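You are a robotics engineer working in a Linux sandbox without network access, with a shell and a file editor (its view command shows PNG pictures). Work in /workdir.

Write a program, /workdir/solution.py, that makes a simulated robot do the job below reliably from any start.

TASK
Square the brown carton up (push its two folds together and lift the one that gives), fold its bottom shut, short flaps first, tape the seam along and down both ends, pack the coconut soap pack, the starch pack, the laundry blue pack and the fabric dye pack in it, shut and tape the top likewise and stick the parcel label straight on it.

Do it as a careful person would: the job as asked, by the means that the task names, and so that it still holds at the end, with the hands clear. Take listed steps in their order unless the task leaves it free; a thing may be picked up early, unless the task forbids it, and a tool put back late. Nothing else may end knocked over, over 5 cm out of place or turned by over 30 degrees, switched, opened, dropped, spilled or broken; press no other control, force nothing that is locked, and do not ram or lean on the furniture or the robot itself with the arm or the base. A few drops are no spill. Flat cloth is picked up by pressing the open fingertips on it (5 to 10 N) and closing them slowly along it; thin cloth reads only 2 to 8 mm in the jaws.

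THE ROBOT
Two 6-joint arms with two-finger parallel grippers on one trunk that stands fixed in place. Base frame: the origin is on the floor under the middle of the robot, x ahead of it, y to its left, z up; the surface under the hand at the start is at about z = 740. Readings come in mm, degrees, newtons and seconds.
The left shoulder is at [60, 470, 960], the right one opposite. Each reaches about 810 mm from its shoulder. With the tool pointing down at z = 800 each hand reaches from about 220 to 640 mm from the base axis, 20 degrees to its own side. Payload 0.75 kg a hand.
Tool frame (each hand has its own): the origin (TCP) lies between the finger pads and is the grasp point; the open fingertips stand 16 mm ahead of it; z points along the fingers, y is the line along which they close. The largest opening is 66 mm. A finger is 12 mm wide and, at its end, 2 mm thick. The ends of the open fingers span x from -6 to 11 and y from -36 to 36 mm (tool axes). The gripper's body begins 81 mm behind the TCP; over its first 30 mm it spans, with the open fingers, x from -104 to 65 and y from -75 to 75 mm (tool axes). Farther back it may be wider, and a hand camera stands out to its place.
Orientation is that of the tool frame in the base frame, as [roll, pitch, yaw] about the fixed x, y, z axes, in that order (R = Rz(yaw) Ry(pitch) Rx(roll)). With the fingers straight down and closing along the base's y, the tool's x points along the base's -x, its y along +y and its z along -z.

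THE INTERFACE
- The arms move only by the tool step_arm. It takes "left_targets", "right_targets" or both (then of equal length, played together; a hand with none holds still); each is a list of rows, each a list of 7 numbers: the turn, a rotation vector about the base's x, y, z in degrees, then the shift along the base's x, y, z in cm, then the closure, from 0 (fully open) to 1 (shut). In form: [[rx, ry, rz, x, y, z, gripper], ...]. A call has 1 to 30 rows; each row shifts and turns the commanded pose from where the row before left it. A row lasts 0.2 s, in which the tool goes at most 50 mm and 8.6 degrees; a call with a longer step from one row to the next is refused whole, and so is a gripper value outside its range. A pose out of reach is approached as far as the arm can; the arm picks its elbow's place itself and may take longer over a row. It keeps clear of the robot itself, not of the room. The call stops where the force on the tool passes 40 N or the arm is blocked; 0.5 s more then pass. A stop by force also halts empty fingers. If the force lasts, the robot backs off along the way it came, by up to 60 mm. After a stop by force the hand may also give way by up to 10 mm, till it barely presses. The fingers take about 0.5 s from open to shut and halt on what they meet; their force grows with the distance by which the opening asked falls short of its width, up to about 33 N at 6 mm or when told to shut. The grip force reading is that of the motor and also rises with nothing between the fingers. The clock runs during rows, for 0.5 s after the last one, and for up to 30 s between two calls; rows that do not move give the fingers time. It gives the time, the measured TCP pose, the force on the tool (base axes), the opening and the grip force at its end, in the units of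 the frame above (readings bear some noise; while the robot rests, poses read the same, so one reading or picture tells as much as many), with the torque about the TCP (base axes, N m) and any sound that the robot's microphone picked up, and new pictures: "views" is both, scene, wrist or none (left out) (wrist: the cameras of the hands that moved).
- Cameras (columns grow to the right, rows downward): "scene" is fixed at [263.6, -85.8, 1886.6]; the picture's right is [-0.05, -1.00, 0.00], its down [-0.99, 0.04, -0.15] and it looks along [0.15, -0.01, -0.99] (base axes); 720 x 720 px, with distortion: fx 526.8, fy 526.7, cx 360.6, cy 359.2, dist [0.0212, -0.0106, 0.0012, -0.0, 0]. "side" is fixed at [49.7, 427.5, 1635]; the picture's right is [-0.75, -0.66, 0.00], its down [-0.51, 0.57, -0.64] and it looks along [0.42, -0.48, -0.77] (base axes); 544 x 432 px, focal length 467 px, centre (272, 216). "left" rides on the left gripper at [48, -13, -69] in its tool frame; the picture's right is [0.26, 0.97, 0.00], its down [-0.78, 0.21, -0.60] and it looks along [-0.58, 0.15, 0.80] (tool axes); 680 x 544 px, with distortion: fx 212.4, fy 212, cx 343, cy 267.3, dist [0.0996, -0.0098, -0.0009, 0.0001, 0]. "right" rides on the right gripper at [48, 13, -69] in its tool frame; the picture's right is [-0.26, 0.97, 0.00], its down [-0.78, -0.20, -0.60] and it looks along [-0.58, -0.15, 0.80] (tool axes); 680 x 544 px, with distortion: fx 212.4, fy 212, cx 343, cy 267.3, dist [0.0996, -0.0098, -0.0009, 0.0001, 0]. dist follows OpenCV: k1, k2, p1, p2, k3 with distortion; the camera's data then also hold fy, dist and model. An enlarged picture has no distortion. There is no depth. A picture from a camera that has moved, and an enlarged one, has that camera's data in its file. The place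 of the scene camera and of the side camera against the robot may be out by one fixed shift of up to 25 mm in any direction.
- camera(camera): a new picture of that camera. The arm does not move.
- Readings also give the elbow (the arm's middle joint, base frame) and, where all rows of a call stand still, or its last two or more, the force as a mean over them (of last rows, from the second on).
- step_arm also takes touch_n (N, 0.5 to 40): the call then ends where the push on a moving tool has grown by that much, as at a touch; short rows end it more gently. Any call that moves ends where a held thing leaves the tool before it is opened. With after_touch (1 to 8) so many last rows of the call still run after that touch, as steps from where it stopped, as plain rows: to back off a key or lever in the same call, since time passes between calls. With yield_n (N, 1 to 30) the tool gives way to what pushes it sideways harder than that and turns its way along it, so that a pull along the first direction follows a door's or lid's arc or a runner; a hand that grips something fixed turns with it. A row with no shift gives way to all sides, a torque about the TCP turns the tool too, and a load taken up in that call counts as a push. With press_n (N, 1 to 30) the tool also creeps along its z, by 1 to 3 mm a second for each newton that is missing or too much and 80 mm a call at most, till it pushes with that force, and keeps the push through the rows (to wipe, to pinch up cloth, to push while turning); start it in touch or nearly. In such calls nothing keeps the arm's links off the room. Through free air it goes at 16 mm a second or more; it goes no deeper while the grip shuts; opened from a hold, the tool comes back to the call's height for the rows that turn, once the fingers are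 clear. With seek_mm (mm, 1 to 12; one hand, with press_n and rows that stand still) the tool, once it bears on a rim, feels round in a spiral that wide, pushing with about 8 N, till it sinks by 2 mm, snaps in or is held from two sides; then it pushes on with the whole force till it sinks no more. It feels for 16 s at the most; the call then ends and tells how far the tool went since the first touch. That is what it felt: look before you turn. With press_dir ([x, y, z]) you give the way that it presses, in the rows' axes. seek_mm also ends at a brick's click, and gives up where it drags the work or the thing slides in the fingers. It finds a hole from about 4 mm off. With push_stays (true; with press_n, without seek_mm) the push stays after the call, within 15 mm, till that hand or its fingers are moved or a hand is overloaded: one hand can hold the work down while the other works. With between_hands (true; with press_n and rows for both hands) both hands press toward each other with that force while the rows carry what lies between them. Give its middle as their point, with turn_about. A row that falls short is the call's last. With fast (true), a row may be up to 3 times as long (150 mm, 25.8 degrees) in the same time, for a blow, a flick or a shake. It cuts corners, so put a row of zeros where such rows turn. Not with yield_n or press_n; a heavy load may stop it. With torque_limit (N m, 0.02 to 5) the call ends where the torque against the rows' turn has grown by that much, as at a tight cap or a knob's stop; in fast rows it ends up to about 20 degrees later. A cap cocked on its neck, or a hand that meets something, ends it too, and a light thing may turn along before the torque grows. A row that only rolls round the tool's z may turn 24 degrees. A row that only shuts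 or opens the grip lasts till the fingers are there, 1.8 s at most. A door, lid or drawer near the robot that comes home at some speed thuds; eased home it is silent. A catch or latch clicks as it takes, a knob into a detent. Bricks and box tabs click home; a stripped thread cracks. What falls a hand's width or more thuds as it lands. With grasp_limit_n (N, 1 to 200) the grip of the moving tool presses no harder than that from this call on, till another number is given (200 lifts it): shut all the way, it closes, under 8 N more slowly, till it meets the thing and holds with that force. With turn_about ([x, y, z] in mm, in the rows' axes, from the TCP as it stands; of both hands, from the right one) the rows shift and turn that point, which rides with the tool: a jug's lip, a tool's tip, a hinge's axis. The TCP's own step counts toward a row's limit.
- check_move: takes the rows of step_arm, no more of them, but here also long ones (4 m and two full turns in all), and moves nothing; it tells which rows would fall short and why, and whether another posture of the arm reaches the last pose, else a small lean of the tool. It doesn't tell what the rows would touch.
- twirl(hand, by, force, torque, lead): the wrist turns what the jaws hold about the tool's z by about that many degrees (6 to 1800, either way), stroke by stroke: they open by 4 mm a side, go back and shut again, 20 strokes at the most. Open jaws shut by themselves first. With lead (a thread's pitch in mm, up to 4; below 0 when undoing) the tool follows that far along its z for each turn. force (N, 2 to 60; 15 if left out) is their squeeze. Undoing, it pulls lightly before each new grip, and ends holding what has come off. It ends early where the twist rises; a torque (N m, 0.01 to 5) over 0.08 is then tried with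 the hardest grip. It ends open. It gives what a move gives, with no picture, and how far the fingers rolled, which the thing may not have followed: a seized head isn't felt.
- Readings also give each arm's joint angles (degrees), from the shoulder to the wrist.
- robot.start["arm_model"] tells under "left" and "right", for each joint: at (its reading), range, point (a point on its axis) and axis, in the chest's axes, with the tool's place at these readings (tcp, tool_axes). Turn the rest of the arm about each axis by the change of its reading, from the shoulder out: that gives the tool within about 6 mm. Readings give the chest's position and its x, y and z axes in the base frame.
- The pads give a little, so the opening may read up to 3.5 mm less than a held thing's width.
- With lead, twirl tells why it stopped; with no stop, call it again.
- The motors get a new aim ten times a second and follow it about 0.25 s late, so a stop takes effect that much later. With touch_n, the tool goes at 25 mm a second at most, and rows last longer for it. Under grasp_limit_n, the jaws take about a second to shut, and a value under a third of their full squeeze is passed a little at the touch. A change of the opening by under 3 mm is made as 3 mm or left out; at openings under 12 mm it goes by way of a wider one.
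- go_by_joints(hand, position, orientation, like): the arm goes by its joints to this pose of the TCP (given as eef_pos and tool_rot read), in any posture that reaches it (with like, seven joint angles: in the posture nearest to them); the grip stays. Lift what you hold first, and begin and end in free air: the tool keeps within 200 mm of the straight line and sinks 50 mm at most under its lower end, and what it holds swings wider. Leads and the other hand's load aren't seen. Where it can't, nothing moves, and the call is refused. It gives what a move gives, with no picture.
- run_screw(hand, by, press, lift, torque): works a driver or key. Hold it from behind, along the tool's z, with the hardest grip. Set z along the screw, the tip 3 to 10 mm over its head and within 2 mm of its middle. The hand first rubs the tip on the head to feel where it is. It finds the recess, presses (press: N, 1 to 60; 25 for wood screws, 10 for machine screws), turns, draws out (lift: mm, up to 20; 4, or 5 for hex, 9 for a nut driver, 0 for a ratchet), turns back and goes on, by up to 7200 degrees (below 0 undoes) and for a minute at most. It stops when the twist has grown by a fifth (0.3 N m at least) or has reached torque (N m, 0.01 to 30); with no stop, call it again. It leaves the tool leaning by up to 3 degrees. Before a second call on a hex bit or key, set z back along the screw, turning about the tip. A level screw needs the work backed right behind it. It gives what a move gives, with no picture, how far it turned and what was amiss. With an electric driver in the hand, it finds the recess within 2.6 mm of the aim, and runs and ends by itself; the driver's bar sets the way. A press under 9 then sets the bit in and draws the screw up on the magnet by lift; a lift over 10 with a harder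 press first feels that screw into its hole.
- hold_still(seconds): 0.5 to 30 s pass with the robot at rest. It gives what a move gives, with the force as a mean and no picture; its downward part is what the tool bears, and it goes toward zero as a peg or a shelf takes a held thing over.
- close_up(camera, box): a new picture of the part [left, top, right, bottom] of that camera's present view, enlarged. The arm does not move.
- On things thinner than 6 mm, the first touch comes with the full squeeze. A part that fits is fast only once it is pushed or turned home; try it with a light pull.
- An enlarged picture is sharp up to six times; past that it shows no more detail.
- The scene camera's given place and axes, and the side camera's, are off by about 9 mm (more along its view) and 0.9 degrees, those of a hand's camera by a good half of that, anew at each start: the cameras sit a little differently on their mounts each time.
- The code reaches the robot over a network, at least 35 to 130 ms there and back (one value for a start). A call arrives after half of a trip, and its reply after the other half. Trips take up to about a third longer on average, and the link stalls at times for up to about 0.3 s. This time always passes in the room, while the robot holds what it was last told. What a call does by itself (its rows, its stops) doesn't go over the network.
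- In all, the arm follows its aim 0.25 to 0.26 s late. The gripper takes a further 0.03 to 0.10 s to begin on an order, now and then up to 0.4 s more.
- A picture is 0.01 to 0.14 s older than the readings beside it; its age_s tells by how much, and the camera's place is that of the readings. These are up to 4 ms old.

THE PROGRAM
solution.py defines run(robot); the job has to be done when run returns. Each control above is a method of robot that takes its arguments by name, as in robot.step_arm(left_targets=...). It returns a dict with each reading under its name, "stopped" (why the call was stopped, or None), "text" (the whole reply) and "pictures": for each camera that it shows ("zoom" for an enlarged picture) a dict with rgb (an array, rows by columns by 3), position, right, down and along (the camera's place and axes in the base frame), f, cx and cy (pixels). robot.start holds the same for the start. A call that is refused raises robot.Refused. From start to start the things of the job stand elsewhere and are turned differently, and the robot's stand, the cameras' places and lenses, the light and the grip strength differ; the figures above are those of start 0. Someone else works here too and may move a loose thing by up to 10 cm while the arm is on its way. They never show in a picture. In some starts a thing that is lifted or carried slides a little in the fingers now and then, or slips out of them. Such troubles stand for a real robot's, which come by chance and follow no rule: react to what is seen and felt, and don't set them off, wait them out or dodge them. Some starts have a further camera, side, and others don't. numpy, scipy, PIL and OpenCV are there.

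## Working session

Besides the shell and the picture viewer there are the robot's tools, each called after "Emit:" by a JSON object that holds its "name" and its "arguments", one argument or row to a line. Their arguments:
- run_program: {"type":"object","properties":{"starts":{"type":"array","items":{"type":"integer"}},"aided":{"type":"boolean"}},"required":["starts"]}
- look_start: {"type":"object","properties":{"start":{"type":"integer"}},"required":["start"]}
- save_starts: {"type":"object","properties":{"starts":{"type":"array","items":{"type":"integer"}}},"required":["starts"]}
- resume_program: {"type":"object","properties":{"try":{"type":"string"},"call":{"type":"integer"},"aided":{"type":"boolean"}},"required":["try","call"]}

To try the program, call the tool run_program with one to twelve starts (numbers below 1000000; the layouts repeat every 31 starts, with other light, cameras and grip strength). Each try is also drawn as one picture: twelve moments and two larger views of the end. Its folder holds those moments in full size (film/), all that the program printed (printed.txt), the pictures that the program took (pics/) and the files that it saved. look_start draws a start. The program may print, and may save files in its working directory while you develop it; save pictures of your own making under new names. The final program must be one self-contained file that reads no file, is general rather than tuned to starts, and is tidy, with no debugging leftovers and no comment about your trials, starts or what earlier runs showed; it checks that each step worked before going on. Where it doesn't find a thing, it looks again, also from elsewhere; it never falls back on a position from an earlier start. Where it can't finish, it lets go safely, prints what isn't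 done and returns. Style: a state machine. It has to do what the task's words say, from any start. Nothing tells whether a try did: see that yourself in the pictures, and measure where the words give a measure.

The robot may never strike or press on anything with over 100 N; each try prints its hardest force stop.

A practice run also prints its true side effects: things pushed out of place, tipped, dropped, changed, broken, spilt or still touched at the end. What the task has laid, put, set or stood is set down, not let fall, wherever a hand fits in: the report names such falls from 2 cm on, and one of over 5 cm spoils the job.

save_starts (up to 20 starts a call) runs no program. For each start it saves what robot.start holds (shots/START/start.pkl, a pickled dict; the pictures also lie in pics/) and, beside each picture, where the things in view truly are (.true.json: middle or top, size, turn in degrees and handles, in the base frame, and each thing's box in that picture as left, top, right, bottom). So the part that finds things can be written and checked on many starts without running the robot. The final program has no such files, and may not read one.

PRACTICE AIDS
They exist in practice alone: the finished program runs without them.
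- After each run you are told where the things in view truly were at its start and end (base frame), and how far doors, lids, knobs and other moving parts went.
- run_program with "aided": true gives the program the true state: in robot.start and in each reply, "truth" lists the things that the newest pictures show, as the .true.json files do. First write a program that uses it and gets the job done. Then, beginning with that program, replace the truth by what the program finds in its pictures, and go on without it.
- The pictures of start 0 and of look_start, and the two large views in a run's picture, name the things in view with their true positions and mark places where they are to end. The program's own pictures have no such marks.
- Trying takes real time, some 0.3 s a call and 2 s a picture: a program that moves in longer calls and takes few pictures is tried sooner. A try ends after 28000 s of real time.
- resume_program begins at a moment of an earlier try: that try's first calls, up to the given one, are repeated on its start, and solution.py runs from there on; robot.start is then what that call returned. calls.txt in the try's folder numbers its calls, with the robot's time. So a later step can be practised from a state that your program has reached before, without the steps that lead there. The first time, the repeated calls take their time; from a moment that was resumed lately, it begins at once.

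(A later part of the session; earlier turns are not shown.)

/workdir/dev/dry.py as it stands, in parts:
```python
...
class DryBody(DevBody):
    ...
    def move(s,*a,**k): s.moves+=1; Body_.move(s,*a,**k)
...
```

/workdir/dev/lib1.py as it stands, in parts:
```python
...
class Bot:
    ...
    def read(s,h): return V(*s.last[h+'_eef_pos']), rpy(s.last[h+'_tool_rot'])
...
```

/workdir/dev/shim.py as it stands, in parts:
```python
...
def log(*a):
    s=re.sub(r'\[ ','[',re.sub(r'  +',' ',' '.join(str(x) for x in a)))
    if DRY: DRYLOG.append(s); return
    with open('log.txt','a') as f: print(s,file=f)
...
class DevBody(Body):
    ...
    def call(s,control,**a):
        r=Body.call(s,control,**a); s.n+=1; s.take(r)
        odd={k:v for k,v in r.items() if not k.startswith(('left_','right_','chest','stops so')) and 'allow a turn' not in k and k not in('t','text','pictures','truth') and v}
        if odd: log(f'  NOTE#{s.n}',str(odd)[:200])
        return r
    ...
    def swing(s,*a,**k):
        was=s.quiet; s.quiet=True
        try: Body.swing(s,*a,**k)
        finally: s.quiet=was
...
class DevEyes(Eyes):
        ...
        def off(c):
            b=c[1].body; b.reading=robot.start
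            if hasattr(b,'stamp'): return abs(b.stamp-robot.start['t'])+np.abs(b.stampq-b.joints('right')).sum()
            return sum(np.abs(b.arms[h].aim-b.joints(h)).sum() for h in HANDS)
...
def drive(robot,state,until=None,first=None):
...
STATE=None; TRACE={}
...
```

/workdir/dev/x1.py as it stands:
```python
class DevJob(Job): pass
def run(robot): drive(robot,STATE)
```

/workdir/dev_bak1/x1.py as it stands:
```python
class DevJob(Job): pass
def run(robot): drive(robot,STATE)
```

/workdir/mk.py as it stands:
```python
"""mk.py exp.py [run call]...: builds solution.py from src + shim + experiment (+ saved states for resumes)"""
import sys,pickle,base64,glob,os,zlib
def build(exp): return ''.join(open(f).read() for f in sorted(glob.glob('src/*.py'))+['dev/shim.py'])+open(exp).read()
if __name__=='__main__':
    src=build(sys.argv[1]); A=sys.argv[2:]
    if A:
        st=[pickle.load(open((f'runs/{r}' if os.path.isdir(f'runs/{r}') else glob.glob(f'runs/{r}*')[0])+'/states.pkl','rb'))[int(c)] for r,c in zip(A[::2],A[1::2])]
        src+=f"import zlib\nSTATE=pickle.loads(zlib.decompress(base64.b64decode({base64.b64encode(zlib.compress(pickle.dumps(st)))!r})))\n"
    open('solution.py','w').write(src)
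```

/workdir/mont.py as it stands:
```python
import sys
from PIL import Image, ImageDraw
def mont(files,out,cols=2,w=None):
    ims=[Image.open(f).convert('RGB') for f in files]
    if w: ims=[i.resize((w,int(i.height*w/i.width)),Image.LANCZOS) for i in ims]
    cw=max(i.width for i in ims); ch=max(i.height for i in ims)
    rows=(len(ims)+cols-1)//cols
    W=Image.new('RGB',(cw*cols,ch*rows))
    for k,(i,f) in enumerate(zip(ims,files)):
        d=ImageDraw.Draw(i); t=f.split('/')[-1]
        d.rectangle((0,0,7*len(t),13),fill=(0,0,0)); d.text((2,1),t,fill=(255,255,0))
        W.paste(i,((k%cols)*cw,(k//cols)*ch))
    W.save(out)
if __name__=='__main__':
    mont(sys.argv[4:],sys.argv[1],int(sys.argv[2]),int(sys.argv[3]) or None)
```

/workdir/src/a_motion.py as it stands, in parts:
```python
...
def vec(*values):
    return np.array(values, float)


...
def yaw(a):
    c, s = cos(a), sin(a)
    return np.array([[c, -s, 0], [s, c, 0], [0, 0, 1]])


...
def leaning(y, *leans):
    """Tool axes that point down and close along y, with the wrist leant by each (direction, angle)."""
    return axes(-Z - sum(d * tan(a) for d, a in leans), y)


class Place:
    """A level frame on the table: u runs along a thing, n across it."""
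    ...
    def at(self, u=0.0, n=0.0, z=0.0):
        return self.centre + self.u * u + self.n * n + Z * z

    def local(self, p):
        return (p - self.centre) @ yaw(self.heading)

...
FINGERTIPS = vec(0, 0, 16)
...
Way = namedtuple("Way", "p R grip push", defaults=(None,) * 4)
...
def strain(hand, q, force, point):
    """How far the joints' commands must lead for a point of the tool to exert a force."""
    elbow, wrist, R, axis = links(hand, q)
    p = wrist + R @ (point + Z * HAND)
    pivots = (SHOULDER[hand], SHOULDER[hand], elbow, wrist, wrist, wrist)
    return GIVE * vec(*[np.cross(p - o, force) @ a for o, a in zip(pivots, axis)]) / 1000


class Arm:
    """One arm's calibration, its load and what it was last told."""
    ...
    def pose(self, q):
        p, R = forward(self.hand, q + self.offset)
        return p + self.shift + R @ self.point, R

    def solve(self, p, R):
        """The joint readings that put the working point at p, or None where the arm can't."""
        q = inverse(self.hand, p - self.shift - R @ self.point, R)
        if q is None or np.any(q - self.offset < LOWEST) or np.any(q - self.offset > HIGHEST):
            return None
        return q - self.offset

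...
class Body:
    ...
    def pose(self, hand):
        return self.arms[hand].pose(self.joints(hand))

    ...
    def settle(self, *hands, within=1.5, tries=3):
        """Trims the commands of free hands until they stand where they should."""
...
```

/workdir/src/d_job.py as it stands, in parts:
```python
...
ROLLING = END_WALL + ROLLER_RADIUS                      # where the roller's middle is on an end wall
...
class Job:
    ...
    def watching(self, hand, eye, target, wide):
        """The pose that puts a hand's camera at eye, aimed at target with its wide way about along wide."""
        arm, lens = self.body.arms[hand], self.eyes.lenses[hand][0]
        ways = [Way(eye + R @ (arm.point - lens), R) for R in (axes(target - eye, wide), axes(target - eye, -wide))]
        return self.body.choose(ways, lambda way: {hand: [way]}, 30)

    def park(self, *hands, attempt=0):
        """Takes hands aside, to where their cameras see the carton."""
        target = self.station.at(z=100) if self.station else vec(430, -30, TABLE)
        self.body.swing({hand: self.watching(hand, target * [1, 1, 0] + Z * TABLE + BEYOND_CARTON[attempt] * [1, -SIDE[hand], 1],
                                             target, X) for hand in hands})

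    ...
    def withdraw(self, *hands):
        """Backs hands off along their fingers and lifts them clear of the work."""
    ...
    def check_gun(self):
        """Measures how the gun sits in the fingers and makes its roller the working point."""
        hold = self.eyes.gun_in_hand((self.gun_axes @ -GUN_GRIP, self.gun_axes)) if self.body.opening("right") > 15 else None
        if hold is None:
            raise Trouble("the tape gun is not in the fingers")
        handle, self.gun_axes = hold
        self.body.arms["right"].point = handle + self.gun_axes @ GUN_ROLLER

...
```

View /workdir/v/a.png

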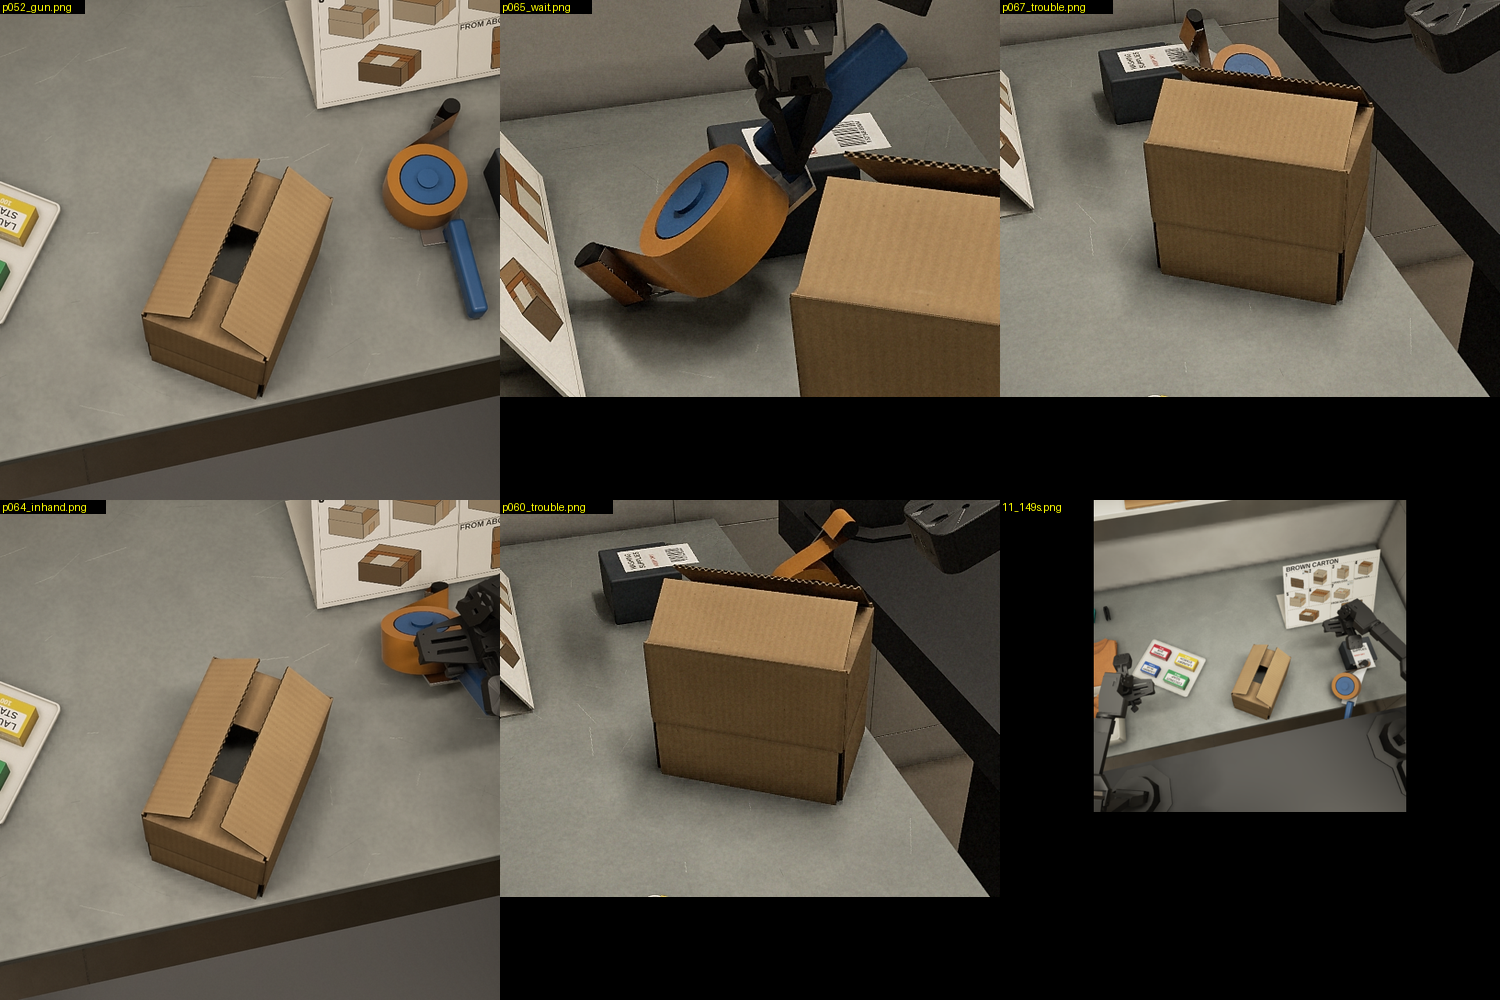

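```bash
cd /workdir && for s in 11 1 2 10; do echo "--- $s"; awk '/== square/{p=1} /== stand_up/{p=0} p' runs/056_start$s/log.txt | grep -v conf | cut -c1-130 | head -$([ $s = 11 ] && echo 32 || echo 12); done
```

```text
--- 11
== square @55 t109
 see#59 carton [496 40] -121 [2] s0.95 d0.1 err [-1. -1.5] 0.1 | bW178
#64 l p[526 159 749] e[-2 -1 1] F[-15 6 4] g0 r p[325 -174 746] e[-3 0 -3] F[2 3 4] g14
#65 l p[527 157 743] e[0 -3 7] F[-16 9 11] g0 r p[325 -173 742] e[-3 0 4] F[-5 -6 23] g14
#66 l p[524 158 744] e[-1 1 0] F[9 -2 -6] g0 r p[331 -168 749] e[-1 -1 0] F[-6 -10 2] g14
#67 l p[530 160 747] e[11 14 3] F[21 2 -3] g0 r p[340 -154 743] e[-6 -11 -6] F[-17 -24 8] g14
#68 r p[347 -138 773] e[-1 1 2] F[-2 -3 -6] g14
#69 l p[523 148 751] e[1 -2 7] F[-13 6 2] g0 r p[353 -132 833] e[0 0 1] F[-2 -1 -7] g14
#70 l p[525 150 753] e[2 -2 9] F[-13 4 3] g0 r p[379 -83 877] e[-2 0 -3] F[-9 -10 -1] g14
#71 l p[530 163 804] e[0 -1 2] F[-20 6 4] g0 r p[421 -16 888] e[-2 -1 -1] F[-12 -15 -1] g14
#72 l p[479 82 798] e[-1 0 -4] F[19 -9 -8] g0 r p[373 -97 888] e[-1 0 -1] F[9 12 -1] g14
#73 l p[551 201 963] e[-1 -1 1] F[-26 5 -3] g0 r p[387 -72 879] e[-2 0 -3] F[-9 -12 -1] g14
#74 r p[420 -19 836] e[-2 -2 -3] F[-9 -14 0] g14
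#76 r p[357 -123 889] e[-1 1 0] F[9 11 0] g14
#77 r p[306 -209 957] e[0 2 0] F[-1 0 -8] g14
 see#81 carton [495 34] -119 [2] s0.96 d0.1 err [-1.3 -1.3] 0.5 | bW178
TROUBLE square the carton did not stay square
 T bW178 ('c', [496, 32, 742], -119.0, 0) ('gun', [504, -292, 769], 14.0, 0)
== recover:square @82 t169
 see#85 carton [496 34] -118 [2] s0.86 d0.2 err [-1.4 -1.2] 0.6 | bW178
== square @85 t169
 see#88 carton [495 34] -118 [2] s0.86 d0.1 err [-1.4 -1.5] 0.5 | bW178
#93 l p[522 153 747] e[1 -2 -1] F[-11 6 4] g0 r p[331 -187 748] e[-5 -1 -1] F[2 3 4] g14
#94 l p[523 151 744] e[2 -4 8] F[-20 11 14] g0 r p[331 -188 742] e[-5 -2 4] F[-10 -11 24] g14
#95 l p[520 153 743] e[0 0 -1] F[17 -6 -6] g0 r p[337 -179 748] e[-4 -1 -1] F[-7 -9 3] g14
#96 l p[519 152 743] e[-1 0 -1] F[18 -7 -7] g0 r p[336 -181 747] e[-4 -2 -3] F[-7 -9 2] g14
#97 l p[518 151 744] e[-2 -1 0] F[16 -6 -6] g0 r p[338 -180 750] e[-3 -1 -2] F[-7 -8 4] g14
#98 l p[524 155 746] e[10 13 1] F[12 5 0] g0 r p[348 -166 747] e[-5 -11 -5] F[-16 -23 9] g14
#99 r p[348 -162 764] e[-7 -11 -9] F[-8 -14 -8] g14
#100 l p[527 162 745] e[11 16 0] F[-7 11 0] g0 r p[356 -151 825] e[-3 -7 -6] F[-7 -10 -7] g14
#101 l p[525 156 748] e[8 9 4] F[-10 9 0] g0 r p[385 -94 877] e[-2 -1 -2] F[-10 -13 1] g14
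#102 l p[526 161 802] e[2 1 0] F[-18 5 4] g0 r p[424 -23 895] e[0 1 6] F[-11 -14 3] g14
--- 1
== square @66 t128
 see#70 carton [477 -70] -98 [2] s0.82 d0.2 err [-0.2 5.9] -0.2 | bW178
#75 l p[492 47 748] e[-2 -1 0] F[-8 5 4] g0 r p[434 -336 748] e[-4 0 -1] F[1 0 4] g13
#76 l p[494 45 740] e[0 -3 4] F[-16 12 5] g0 r p[434 -336 741] e[-4 0 3] F[-14 -5 20] g13
#77 l p[495 43 742] e[1 -3 1] F[-7 5 -3] g0 r p[440 -328 748] e[0 0 0] F[-10 -3 3] g13
#78 l p[503 45 742] e[12 12 1] F[-19 24 9] g0 r p[445 -319 745] e[2 -17 -3] F[-14 -20 9] g13
#79 r p[445 -315 764] e[1 -18 -6] F[-5 -17 -8] g13
#80 l p[504 48 742] e[12 10 1] F[15 -2 -4] g0 r p[447 -297 829] e[2 -8 -2] F[-2 -7 -7] g13
#81 l p[500 46 741] e[7 7 0] F[15 -6 -4] g0 r p[455 -237 878] e[2 -5 0] F[-6 -6 4] g13
#82 l p[497 55 794] e[2 2 -5] F[16 -8 -7] g0 r p[467 -155 894] e[2 -2 6] F[-12 -8 4] g14
#83 l p[496 7 799] e[9 8 0] F[-15 18 5] g0 r p[458 -209 895] e[1 -1 8] F[12 3 4] g13
#84 l p[510 138 957] e[3 1 -1] F[-1 0 -7] g0 r p[463 -173 890] e[2 5 9] F[-9 -5 9] g13
--- 2
== square @57 t116
 see#61 carton [481 10] -94 [2] s0.94 d0.2 err [0.8 5.6] -0.4 | bW178
#66 l p[487 127 749] e[-3 -2 1] F[-12 7 5] g0 r p[458 -257 749] e[-2 1 0] F[0 0 8] g13
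#67 l p[490 125 742] e[0 -3 6] F[-12 9 10] g0 r p[456 -257 742] e[-4 1 4] F[-18 -10 19] g13
#68 l p[491 123 744] e[2 -2 2] F[2 0 -5] g0 r p[461 -251 747] e[1 0 -2] F[-13 -7 3] g13
#69 l p[491 123 744] e[2 -2 2] F[3 -1 -6] g0 r p[460 -251 749] e[0 0 -1] F[-12 -7 3] g13
#70 l p[493 122 744] e[5 9 2] F[-17 18 10] g0 r p[468 -243 747] e[5 -20 -3] F[-15 -22 8] g13
#71 r p[468 -241 763] e[5 -22 -10] F[-3 -16 -8] g13
#72 l p[494 126 743] e[5 8 1] F[13 -2 -6] g0 r p[468 -220 827] e[4 -9 -4] F[-4 -6 -7] g13
#73 l p[492 126 742] e[4 7 0] F[10 -3 -6] g0 r p[470 -159 877] e[2 -5 -2] F[-13 -10 0] g13
#74 l p[490 136 797] e[0 3 -4] F[13 -4 -9] g0 r p[477 -75 893] e[3 -1 5] F[-14 -14 1] g13
#75 l p[488 54 799] e[4 5 -1] F[-13 14 4] g0 r p[472 -161 894] e[4 -2 6] F[13 6 4] g13
--- 10
== square @58 t119
 see#62 carton [445 88] -90 [2] s0.95 d0.2 err [1.8 -0.6] -0.0 | 
#67 l p[441 207 746] e[-4 -1 -2] F[-8 4 5] g0 r p[444 -178 751] e[-1 3 2] F[-2 2 9] g13
#68 l p[444 204 741] e[-1 -3 5] F[-12 10 18] g0 r p[443 -177 741] e[-2 3 3] F[-6 -2 8] g13
#69 l p[444 203 742] e[-1 -1 1] F[2 1 -5] g0 r p[446 -172 748] e[0 1 1] F[-10 -8 3] g14
#70 l p[448 201 741] e[3 10 0] F[-16 19 13] g0 r p[456 -166 747] e[11 -20 0] F[-13 -25 10] g13
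#71 r p[454 -165 759] e[9 -25 -11] F[2 -16 -7] g14
#72 l p[449 201 742] e[4 5 0] F[7 0 -4] g0 r p[452 -141 827] e[6 -8 -3] F[1 -6 -7] g14
#73 l p[448 202 742] e[3 4 0] F[12 -3 -6] g0 r p[449 -79 880] e[4 -3 2] F[-12 -12 1] g14
#74 l p[444 214 794] e[-2 2 -6] F[11 -3 -10] g0 r p[448 4 894] e[3 0 7] F[-14 -16 2] g14
#75 l p[446 101 798] e[1 3 -2] F[-10 12 5] g0 r p[449 -109 894] e[4 2 7] F[13 8 4] g14
#76 l p[445 238 958] e[0 0 -2] F[-1 -1 -8] g0 r p[448 -76 892] e[3 5 11] F[-9 -7 8] g14
```

```bash
cd /workdir && cat > dev/t.py <<'E'
exec(open('dev/off.py').read())
for s,(x,y,h) in {11:(496,40,-121),1:(477,-70,-98),2:(481,10,-94),10:(445,88,-90)}.items():
    K=Place(x,y,h)
    for hand,pt,w,F in (('right',vec(-6,0,16),Way(K.at(261,0,8),leaning(-K.n,(K.u,10))),-K.u*22),('left',FINGERTIPS,Way(K.at(-113,0,2),leaning(-K.u,(-K.u,29))),K.u*22)):
        a=Arm(hand); a.point=pt; q=a.solve(w.p,w.R)
        if q is None: print(s,hand,None); continue
        d=a.pose(q+strain(hand,q,F,pt))[0]-a.pose(q)[0]; print(s,hand,q.round(),(d@yaw(h)).round(1))
E
python3 dev/t.py
```

```text
11 right [ 42.  28. 115.   6.  28. -23.] [-18.   -2.1  14.9]
11 left None
1 right [ 15.  29. 112.  16.  36. -80.] [-23.9  -5.2   6.2]
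1 left [36. 58. 59. 32. 53. 10.] [ 40.5 -23.2  11.9]
2 right [ 24.  35.  99.  13.  42. -72.] [-28.4  -9.2   8.2]
2 left [29. 48. 80. 38. 45. -1.] [ 34.9 -16.9  10. ]
10 right [ 33.  39.  92.  12.  44. -65.] [-29.4 -11.9  10. ]
10 left [ 23.  37. 104.  48.  37. -15.] [ 26.  -10.1   7.8]
```

```bash
cd /workdir && ls runs/057_start1/g*.png | tr '\n' ' '; python3 mont.py v/a.png 3 500 runs/057_start1/g165.png runs/057_start1/g171.png runs/057_start1/g173.png runs/057_start1/g179.png runs/057_start1/g189.png runs/058_start11/g407.png
```

```text
runs/057_start1/g161.png runs/057_start1/g163.png runs/057_start1/g165.png runs/057_start1/g167.png runs/057_start1/g169.png runs/057_start1/g171.png runs/057_start1/g173.png runs/057_start1/g175.png runs/057_start1/g177.png runs/057_start1/g179.png runs/057_start1/g181.png runs/057_start1/g183.png runs/057_start1/g185.png runs/057_start1/g187.png runs/057_start1/g189.png 
```

View /workdir/v/a.png

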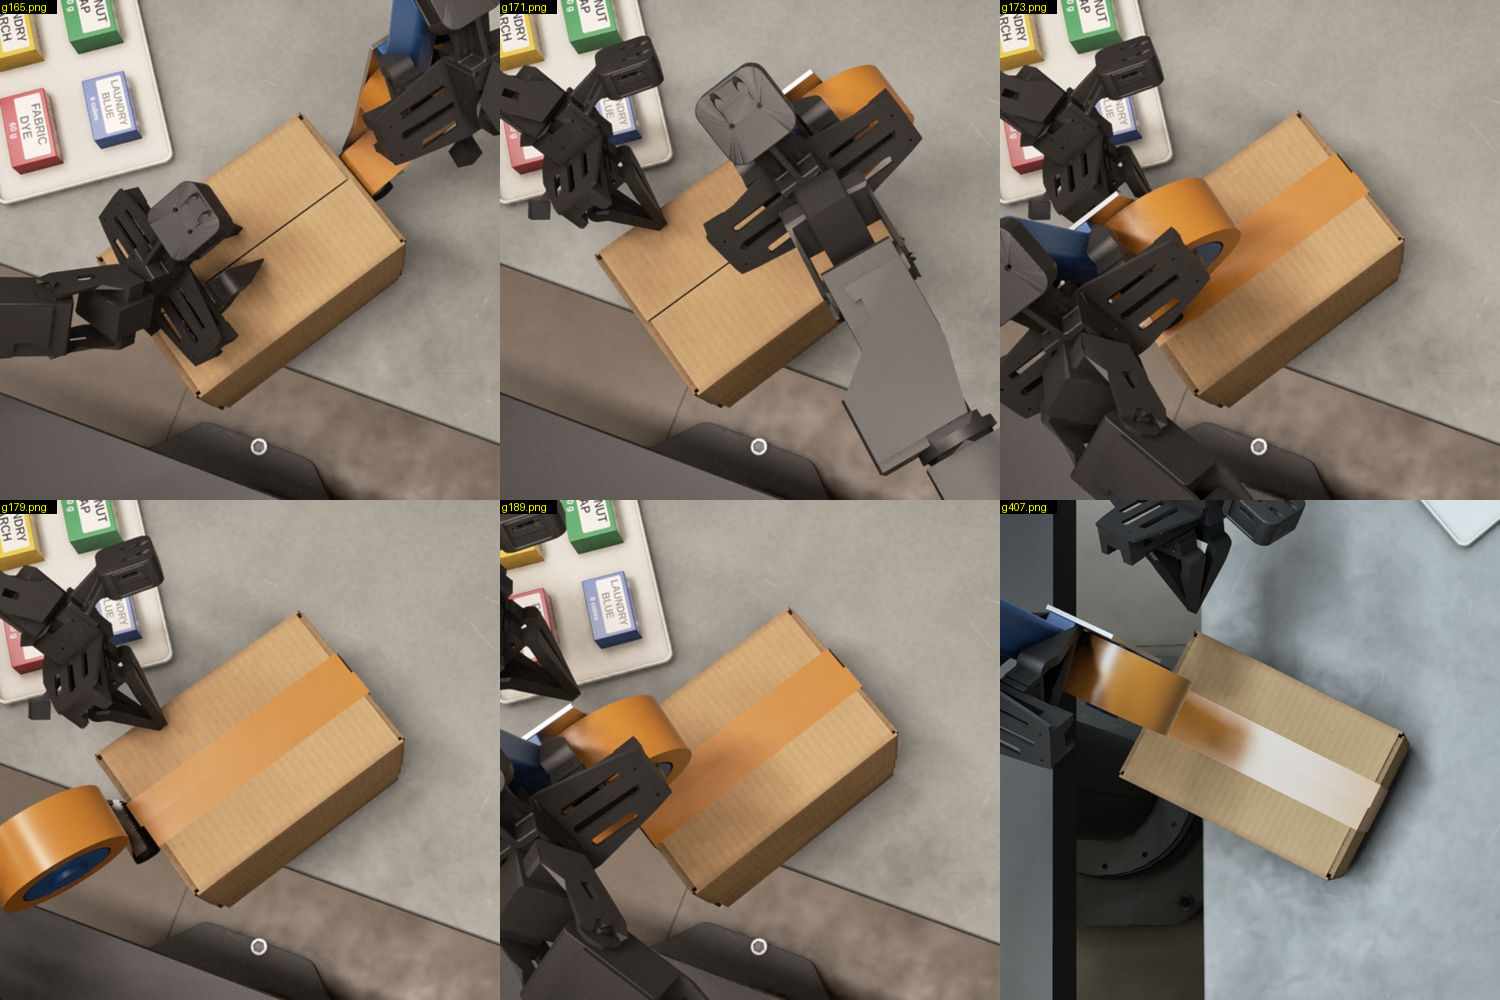

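```bash
cd /workdir && cat > dev/x2.py <<'E'
class DevJob(Job):
    def start_tape(self):
        body, K, roller = self.body, self.carton, self.roller
        body.swing({"right": roller(ROLLING + 45, 25, 0)})
        self.check_gun()
        body.move({"right": [roller(ROLLING + 25, -20, -8), roller(ROLLING + 18, -66, -8)]}, 15)
        body.settle("right", within=2)
        for u,z,f in ((6,-66,2),(3,-66,4),(0,-66,6),(0,-66,8),(0,-58,8),(0,-50,8),(0,-42,8),(0,-34,8),(0,-22,8),(0,-10,8)):
            body.move({"right": roller(ROLLING+u, z, -8, -K.u * f)}, 4); log('   ',u,z,f,(K.local(body.pose('right')[0])-Z*105.5).round())
        return self.tape_seam
    def fetch_label(s):
        b=s.body; K=s.carton
        for h,eye,t,name in (('right',K.at(215,-20,110),K.at(113,0,50),'near'),('left',K.at(-215,20,150),K.at(-113,0,50),'far')):
            w=s.watching(h,eye+Z*60+(eye-t)*.5,t,K.n); 
            try:
                b.swing({h:Way(w.p+Z*100,w.R)}); b.move({h:w}); v=b.call('close_up',camera=h,box=[240,120,480,360]); Image.fromarray(v['pictures']['zoom']['rgb']).save(name+'.png'); s.withdraw(h); s.park(h)
            except Trouble as e: log(e)
def run(robot):
    drive(robot,STATE)
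E
python3 mk.py dev/x2.py 056_start11 373
```

```text
(no output)
```

Emit:
{"name": "resume_program", "arguments": {
  "try": "056_start11",
  "call": 373,
  "aided": true
}}

```text
start 11: the program ran to its end; ended at 895 s after 44 calls; force stops 0; side effects: none; picture: runs/059_start11/film.png
truly, at the start (base frame, mm): brown carton middle [497.0, 38.0, 742.0], turned -121.0 degrees; coconut soap pack middle [542.0, 350.0, 762.0], turned 38.0 degrees; brown carton inside top [459.0, 61.0, 818.0], turned -121.0 degrees; starch pack middle [596.0, 281.0, 761.0], turned 38.0 degrees; laundry blue pack middle [642.0, 429.0, 759.0], turned 38.0 degrees; fabric dye pack middle [696.0, 360.0, 758.0], turned 38.0 degrees; parcel label middle [420.0, -494.0, 815.0], turned -68.0 degrees; brown carton back bottom flap middle [343.0, -44.0, 751.0], turned to 0.0 degrees (shut 90.0, open 0.0); brown carton back wall middle [419.0, -90.0, 751.0], turned to 178.0 degrees (shut 90.0, open 0.0); brown carton back top flap middle [495.0, -136.0, 751.0], turned to 0.0 degrees (shut 90.0, open 0.0); brown carton left bottom flap middle [442.0, 112.0, 748.0], turned to 0.0 degrees (shut 90.0, open 0.0); brown carton front bottom flap middle [421.0, 84.0, 742.0], turned to 0.0 degrees (shut 90.0, open 0.0); goods tray middle [619.0, 355.0, 745.0], turned -52.0 degrees; brown carton left wall middle [515.0, 68.0, 748.0], turned to 2.0 degrees (shut 90.0, open 0.0); brown carton front top flap middle [573.0, -8.0, 742.0], turned to 0.0 degrees (shut 90.0, open 0.0); brown carton left top flap middle [588.0, 24.0, 748.0], turned to 0.0 degrees (shut 90.0, open 0.0)
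truly, at the end (base frame, mm): brown carton middle [340.0, -87.0, 792.0], turned 152.0 degrees; parcel label middle [420.0, -494.0, 815.0], turned -68.0 degrees; label feeder middle [444.0, -485.0, 777.0], turned -68.0 degrees; blue tape gun middle [522.0, -294.0, 769.0], turned 8.0 degrees; brown carton front top flap middle [358.0, -53.0, 843.0], turned to 90.5 degrees (shut 90.0, open 0.0); brown carton back top flap middle [396.0, 14.0, 843.0], turned to 90.5 degrees (shut 90.0, open 0.0); brown carton left top flap middle [442.0, -54.0, 837.0], turned to 93.2 degrees (shut 90.0, open 0.0); brown carton right top flap middle [312.0, 15.0, 837.0], turned to 93.0 degrees (shut 90.0, open 0.0); brown carton back wall middle [414.0, 48.0, 792.0], turned to 89.6 degrees (shut 90.0, open 0.0); brown carton left wall middle [476.0, -72.0, 792.0], turned to 90.4 degrees (shut 90.0, open 0.0); brown carton right wall middle [278.0, 33.0, 792.0], turned to 90.4 degrees (shut 90.0, open 0.0)
truly, parts that move: brown carton back bottom flap turns from 90 (shut) to 0 (open) degrees: 0 at the start, 0 to 90.1 on the way, 90.1 at the end; brown carton back wall turns from 90 (shut) to 0 (open) degrees: 178 at the start, 89.6 to 178 on the way, 89.6 at the end; brown carton back top flap turns from 90 (shut) to 0 (open) degrees: 0 at the start, 0 to 90.6 on the way, 90.5 at the end; brown carton left bottom flap turns from 90 (shut) to 0 (open) degrees: 0 at the start, 0 to 89.7 on the way, 89.7 at the end; brown carton front bottom flap turns from 90 (shut) to 0 (open) degrees: 0 at the start, 0 to 90.1 on the way, 90.1 at the end; brown carton left wall turns from 90 (shut) to 0 (open) degrees: 2 at the start, 2 to 90.4 on the way, 90.4 at the end; brown carton front top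 flap turns from 90 (shut) to 0 (open) degrees: 0 at the start, 0 to 90.6 on the way, 90.5 at the end; brown carton left top flap turns from 90 (shut) to 0 (open) degrees: 0 at the start, 0 to 94 on the way, 93.2 at the end
```

```bash
cd /workdir; d=$(ls -d runs/059*); grep -v "^#.* l p" $d/log.txt | cut -c1-150 | head -70; ls $d/*.png | tr '\n' ' '
```

```text
== start_tape @373 t800
 inhand#375 [-27.9 -0.5 -44.3] 42.0 side 0.7 true [-31.4 -0. -43.4] 41.3 side -0.2
#376 r p[503 -87 783] e[-1 -1 3] F[4 1 2] g22
#379 r p[490 -77 775] e[-3 4 -5] F[19 10 -6] g22
 6 -66 2 [127. 2. -71.]
 3 -66 4 [126. 3. -71.]
 NOTE#381 {'heard': 'rip'}
 0 -66 6 [124. 3. -71.]
 0 -66 8 [122. 3. -71.]
#383 r p[482 -74 780] e[-6 4 -8] F[3 -3 -14] g22
 0 -58 8 [119. 1. -66.]
 NOTE#384 {'heard': 'rip'}
#384 r p[483 -73 789] e[-5 5 -7] F[3 -3 -13] g22
 0 -50 8 [119. 2. -57.]
 NOTE#385 {'heard': 'snap, rip'}
#385 r p[483 -73 797] e[-5 5 -6] F[3 -4 -13] g22
 0 -42 8 [119. 2. -48.]
#386 r p[483 -73 804] e[-5 5 -7] F[3 -4 -12] g22
 0 -34 8 [119. 2. -41.]
 NOTE#387 {'heard': 'rip'}
#387 r p[483 -73 816] e[-5 5 -8] F[4 -3 -13] g22
 0 -22 8 [119. 3. -30.]
 NOTE#388 {'heard': 'rip'}
#388 r p[483 -72 829] e[-5 6 -7] F[3 -3 -13] g22
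 0 -10 8 [118. 3. -17.]
== tape_seam @388 t820
 NOTE#389 {'heard': 'rip, rip'}
#389 r p[438 -52 856] e[6 -4 -2] F[12 10 10] g22
 NOTE#392 {'heard': 'rip, rip, rip'}
#392 r p[294 26 856] e[10 -1 -1] F[-1 -12 8] g22
== cut_tape @392 t836
#393 r p[248 46 821] e[-1 1 -3] F[4 -18 -3] g22
 NOTE#394 {'heard': 'rip'}
#394 r p[269 35 816] e[4 -3 -5] F[-10 22 -7] g22
 NOTE#395 {'heard': 'rip'}
#395 r p[271 35 797] e[6 -3 -2] F[-6 6 0] g22
 NOTE#396 {'heard': 'snap, rip'}
#396 r p[272 35 793] e[7 -2 -5] F[-6 20 -8] g22
 NOTE#397 {'heard': 'snap'}
#397 r p[248 46 891] e[1 -1 -4] F[0 1 -10] g22
== return_gun @400 t853
#401 r p[528 -98 884] e[0 1 -2] F[-19 -10 -11] g22
#403 r p[528 -312 855] e[5 0 5] F[4 2 5] g22
#404 r p[486 -315 745] e[4 3 3] F[3 0 17] g22
#405 grip r 0.20 -> 52.7 F0.0 2.0s
#406 r p[482 -316 862] e[1 2 -3] F[-3 0 -7] g53
 see#411 carton [376 -18] -28 [90 92 96 97 91] s0.96 d0.2 err [-1.4 0.8] 0.2 | bT90 bW90 fT90 lT93 lW90 rT93 rW90
== fetch_label @411 t881
the right arm can't reach [571. -156. 946.]
== end @416 t895
 T bB90 bT90 bW90 fB90 fT90 lT93 lW90 rB90 rT93 rW90 ('c', [340, -87, 792], 152.0, 90) ('gun', [522, -294, 769], 8.0, 0)
runs/059_start11/L375_right.png runs/059_start11/L409_scene.png runs/059_start11/L410_left.png runs/059_start11/L411_right.png runs/059_start11/far.png runs/059_start11/film.png runs/059_start11/p417_end.png 
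```

```bash
cd /workdir && ls runs/059_start11/film; python3 mont.py v/a.png 3 520 runs/059_start11/far.png runs/059_start11/p417_end.png runs/059_start11/L411_right.png
```

```text
00_798s.png
01_798s.png
02_841s.png
03_841s.png
04_841s.png
05_841s.png
06_887s.png
07_887s.png
08_887s.png
09_887s.png
10_895s.png
11_895s.png
```

View /workdir/v/a.png

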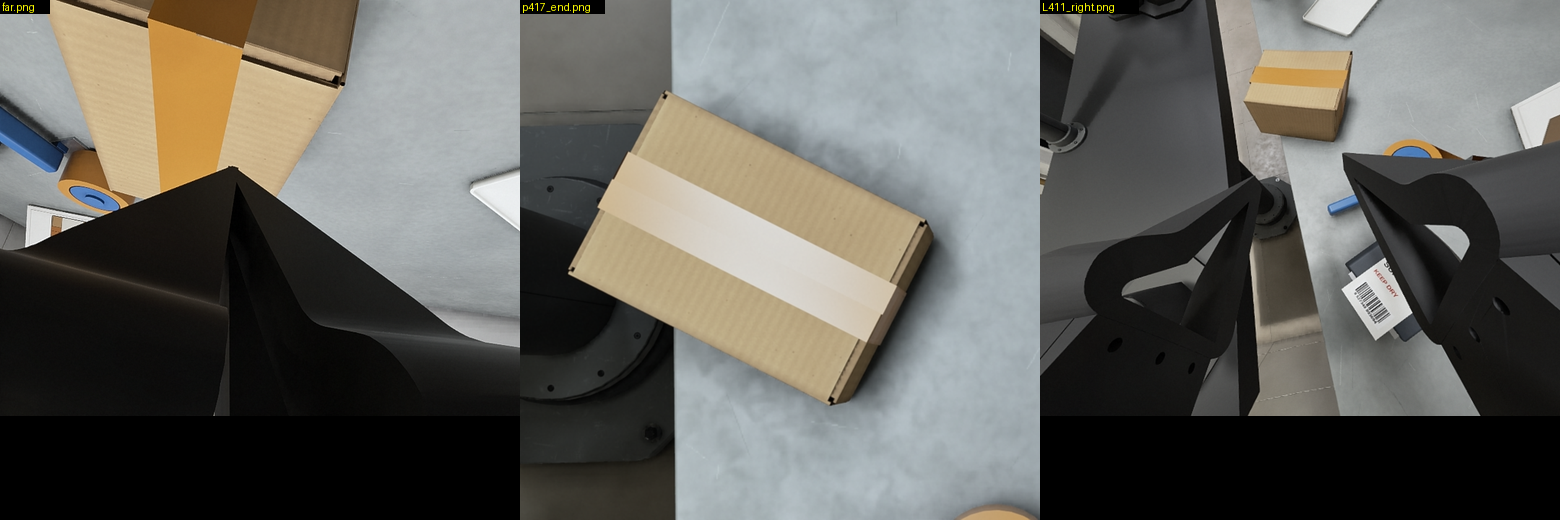

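```bash
cd /workdir
grep -h "see.*carton" runs/056_start{1,2,10,11}/log.txt | awk '{print}' | grep -E "\[[0-9]+ -?[0-9]+ [0-9]+ -?[0-9]+ [0-9]+\]" | cut -c1-75 | awk '{$1="";print}' | sort | uniq | awk 'NR%2' | head -24; awk '/== fetch_label/{p=1} p' runs/056_start10/log.txt | cut -c1-150 | head -40; grep -n "== pack\|== fold_short" runs/056_start1[01]/log.txt; ls runs/056_start10/L2[5-9]* runs/056_start10/L3[0-3]* | sed 's/.*\///' | tr '\n' ' '
```

```text
 carton [372 -36] -34 [92 54 95 55 93] s0.96 d0.2 err [-1.6 0.4] 0.
 carton [373 -29] -35 [91 89 90 90 90] s0.91 d0.2 err [-1.4 1.6] -0
 carton [375 -19] -30 [90 51 89 52 89] s0.94 d0.1 err [3.7 2.8] -0.
 carton [376 -19] -30 [90 51 89 52 89] s0.93 d0.1 err [4.5 2.9] -0.
 carton [377 -20] -27 [89 53 88 53 87] s0.96 d0.1 err [-1.6 0.7] 0.
 carton [378 -24] -25 [90 85 90 87 89] s0.91 d0.2 err [0.5 -2.5] -0
 carton [378 -34] -41 [88 -1 88 -1 85] s0.85 d0.2 err [3.2 4.8] -1.
 carton [379 -16] -34 [89 -34 2 -41 0] s0.89 d0.2 err [5.3 4.9] -0.
 carton [379 -33] -39 [84 -1 1 1 0] s0.94 d0.2 err [-2.1 1.7] -0.4
 carton [380 -15] -34 [89 -37 86 -41 85] s0.96 d0.2 err [-2.2 0.3]
 carton [380 -16] -35 [90 -33 85 -40 85] s0.93 d0.2 err [6.2 4.7] -
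 carton [380 -35] -36 [92 52 95 53 103] s0.94 d0.2 err [-1.1 -1.6]
 carton [381 -13] -34 [90 -33 1 -40 0] s0.92 d0.2 err [5. 4.6] -0.3
 carton [381 -14] -34 [89 -36 5 -41 1] s0.96 d0.2 err [-1.7 1.5] 0.
 carton [381 -14] -34 [89 -37 5 -39 0] s0.90 d0.2 err [-0.9 1.5] -0
 carton [381 -15] -34 [90 -33 1 -41 0] s0.96 d0.2 err [5.3 3.6] -0.
 carton [383 -16] -33 [89 -37 1 -42 1] s0.96 d0.2 err [-0.5 -1.4] -
 carton [383 -17] -33 [89 -37 85 -42 86] s0.92 d0.2 err [0.7 -2.8]
 carton [385 -16] -33 [89 -37 1 -43 1] s0.89 d0.2 err [-0.4 -0.6] -
 carton [385 -17] -33 [89 -37 1 -42 0] s0.93 d0.2 err [-0.1 -1.1] 0
== fetch_label @360 t785
 see#363 label [416 -423] -0 s1.00 d0.3 err [-3.6 -1.3] -0.3
 conf#366 label [416 -423] -0 s1.00 d0.3 err [-3.8 -1.5] -0.5
#367 r p[340 -422 824] e[-1 1 -3] F[-4 1 9] g30
#369 r p[370 -422 815] e[-2 1 0] F[-6 1 7] g30
#371 grip r 1.00 -> 4.5 F33.5 1.2s
#372 r p[357 -425 965] e[1 -2 0] F[4 0 -9] g0
== lay_label @373 t813
 conf#376 carton [376 -25] -25 [89 89 88 83 88] s0.85 d0.5 err [-1.2 -3.8] 0.2 | bB90 bT90 bW90 fB90 fT91 lB90 lT94 lW90 rT95 rW90
#377 r p[381 8 929] e[2 2 5] F[-1 1 4] g0
#381 r p[352 19 861] e[3 0 3] F[-1 -12 3] g0
#382 l p[417 -14 850] e[0 -2 3] F[2 2 17] g0
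#383 l p[397 0 850] e[8 0 4] F[18 -14 6] g0
#384 grip r 0.75 -> 16.0 F0.1 1.3s
#385 r p[311 38 947] e[2 0 0] F[1 2 -8] g16
#386 l p[389 -2 894] e[-1 -2 -2] F[-2 1 -8] g0
== press_label @388 t852
#390 l p[389 -2 863] e[-1 -2 -3] F[0 2 -8] g53
#391 l p[428 -17 863] e[-1 1 -3] F[-1 -1 -8] g53
#392 l p[429 -18 861] e[-1 0 -5] F[-1 2 -9] g13
#393 l p[347 18 862] e[-3 -1 -3] F[-1 1 -8] g13
#394 l p[346 18 862] e[-4 -1 -4] F[0 2 -9] g53
#395 l p[347 19 922] e[-3 -1 -4] F[0 2 -8] g53
 see#399 carton [373 -20] -25 [90 88 90 90 90] s0.90 d0.1 err [-0.1 -1.5] 0.1 | bT90 bW90 fT90 lT92 lW90 rT92
== end @399 t878
 T bT90 bW90 fT90 lT92 lW90 rT92 ('c', [341, -88, 792], 155.0, 90) ('gun', [455, -263, 769], -9.0, 0)
runs/056_start10/log.txt:39:== fold_short_flaps @98 t206
runs/056_start10/log.txt:114:== pack @205 t448
runs/056_start10/log.txt:125:== pack @226 t487
runs/056_start10/log.txt:136:== pack @244 t523
runs/056_start10/log.txt:147:== pack @262 t559
runs/056_start10/log.txt:158:== fold_short_flaps @283 t597
runs/056_start11/log.txt:62:== fold_short_flaps @129 t264
runs/056_start11/log.txt:137:== pack @238 t512
runs/056_start11/log.txt:148:== pack @261 t555
runs/056_start11/log.txt:159:== pack @283 t597
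runs/056_start11/log.txt:170:== pack @304 t640
runs/056_start11/log.txt:181:== fold_short_flaps @325 t684
L260_scene.png L261_left.png L262_right.png L264_scene.png L265_left.png L267_left.png L281_scene.png L282_left.png L283_right.png L285_scene.png L286_left.png L287_right.png L300_scene.png L301_left.png L302_right.png L304_scene.png L305_left.png L306_right.png L313_scene.png L314_left.png L315_right.png L317_scene.png L318_right.png L320_right.png L327_right.png L329_scene.png L330_left.png L334_right.png 
```

```bash
cd /workdir && ls runs/056_start10/L37* runs/056_start10/L39* runs/056_start11/L32* | tr '\n' ' '; python3 mont.py v/a.png 3 520 runs/056_start10/L281_scene.png runs/056_start11/L323_scene.png runs/056_start10/L282_left.png runs/056_start10/L375_scene.png runs/056_start10/L376_left.png runs/056_start10/L397_scene.png
```

```text
runs/056_start10/L375_scene.png runs/056_start10/L376_left.png runs/056_start10/L397_scene.png runs/056_start10/L398_left.png runs/056_start10/L399_right.png runs/056_start11/L323_scene.png runs/056_start11/L324_left.png runs/056_start11/L325_right.png runs/056_start11/L327_scene.png runs/056_start11/L328_left.png runs/056_start11/L329_right.png 
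```

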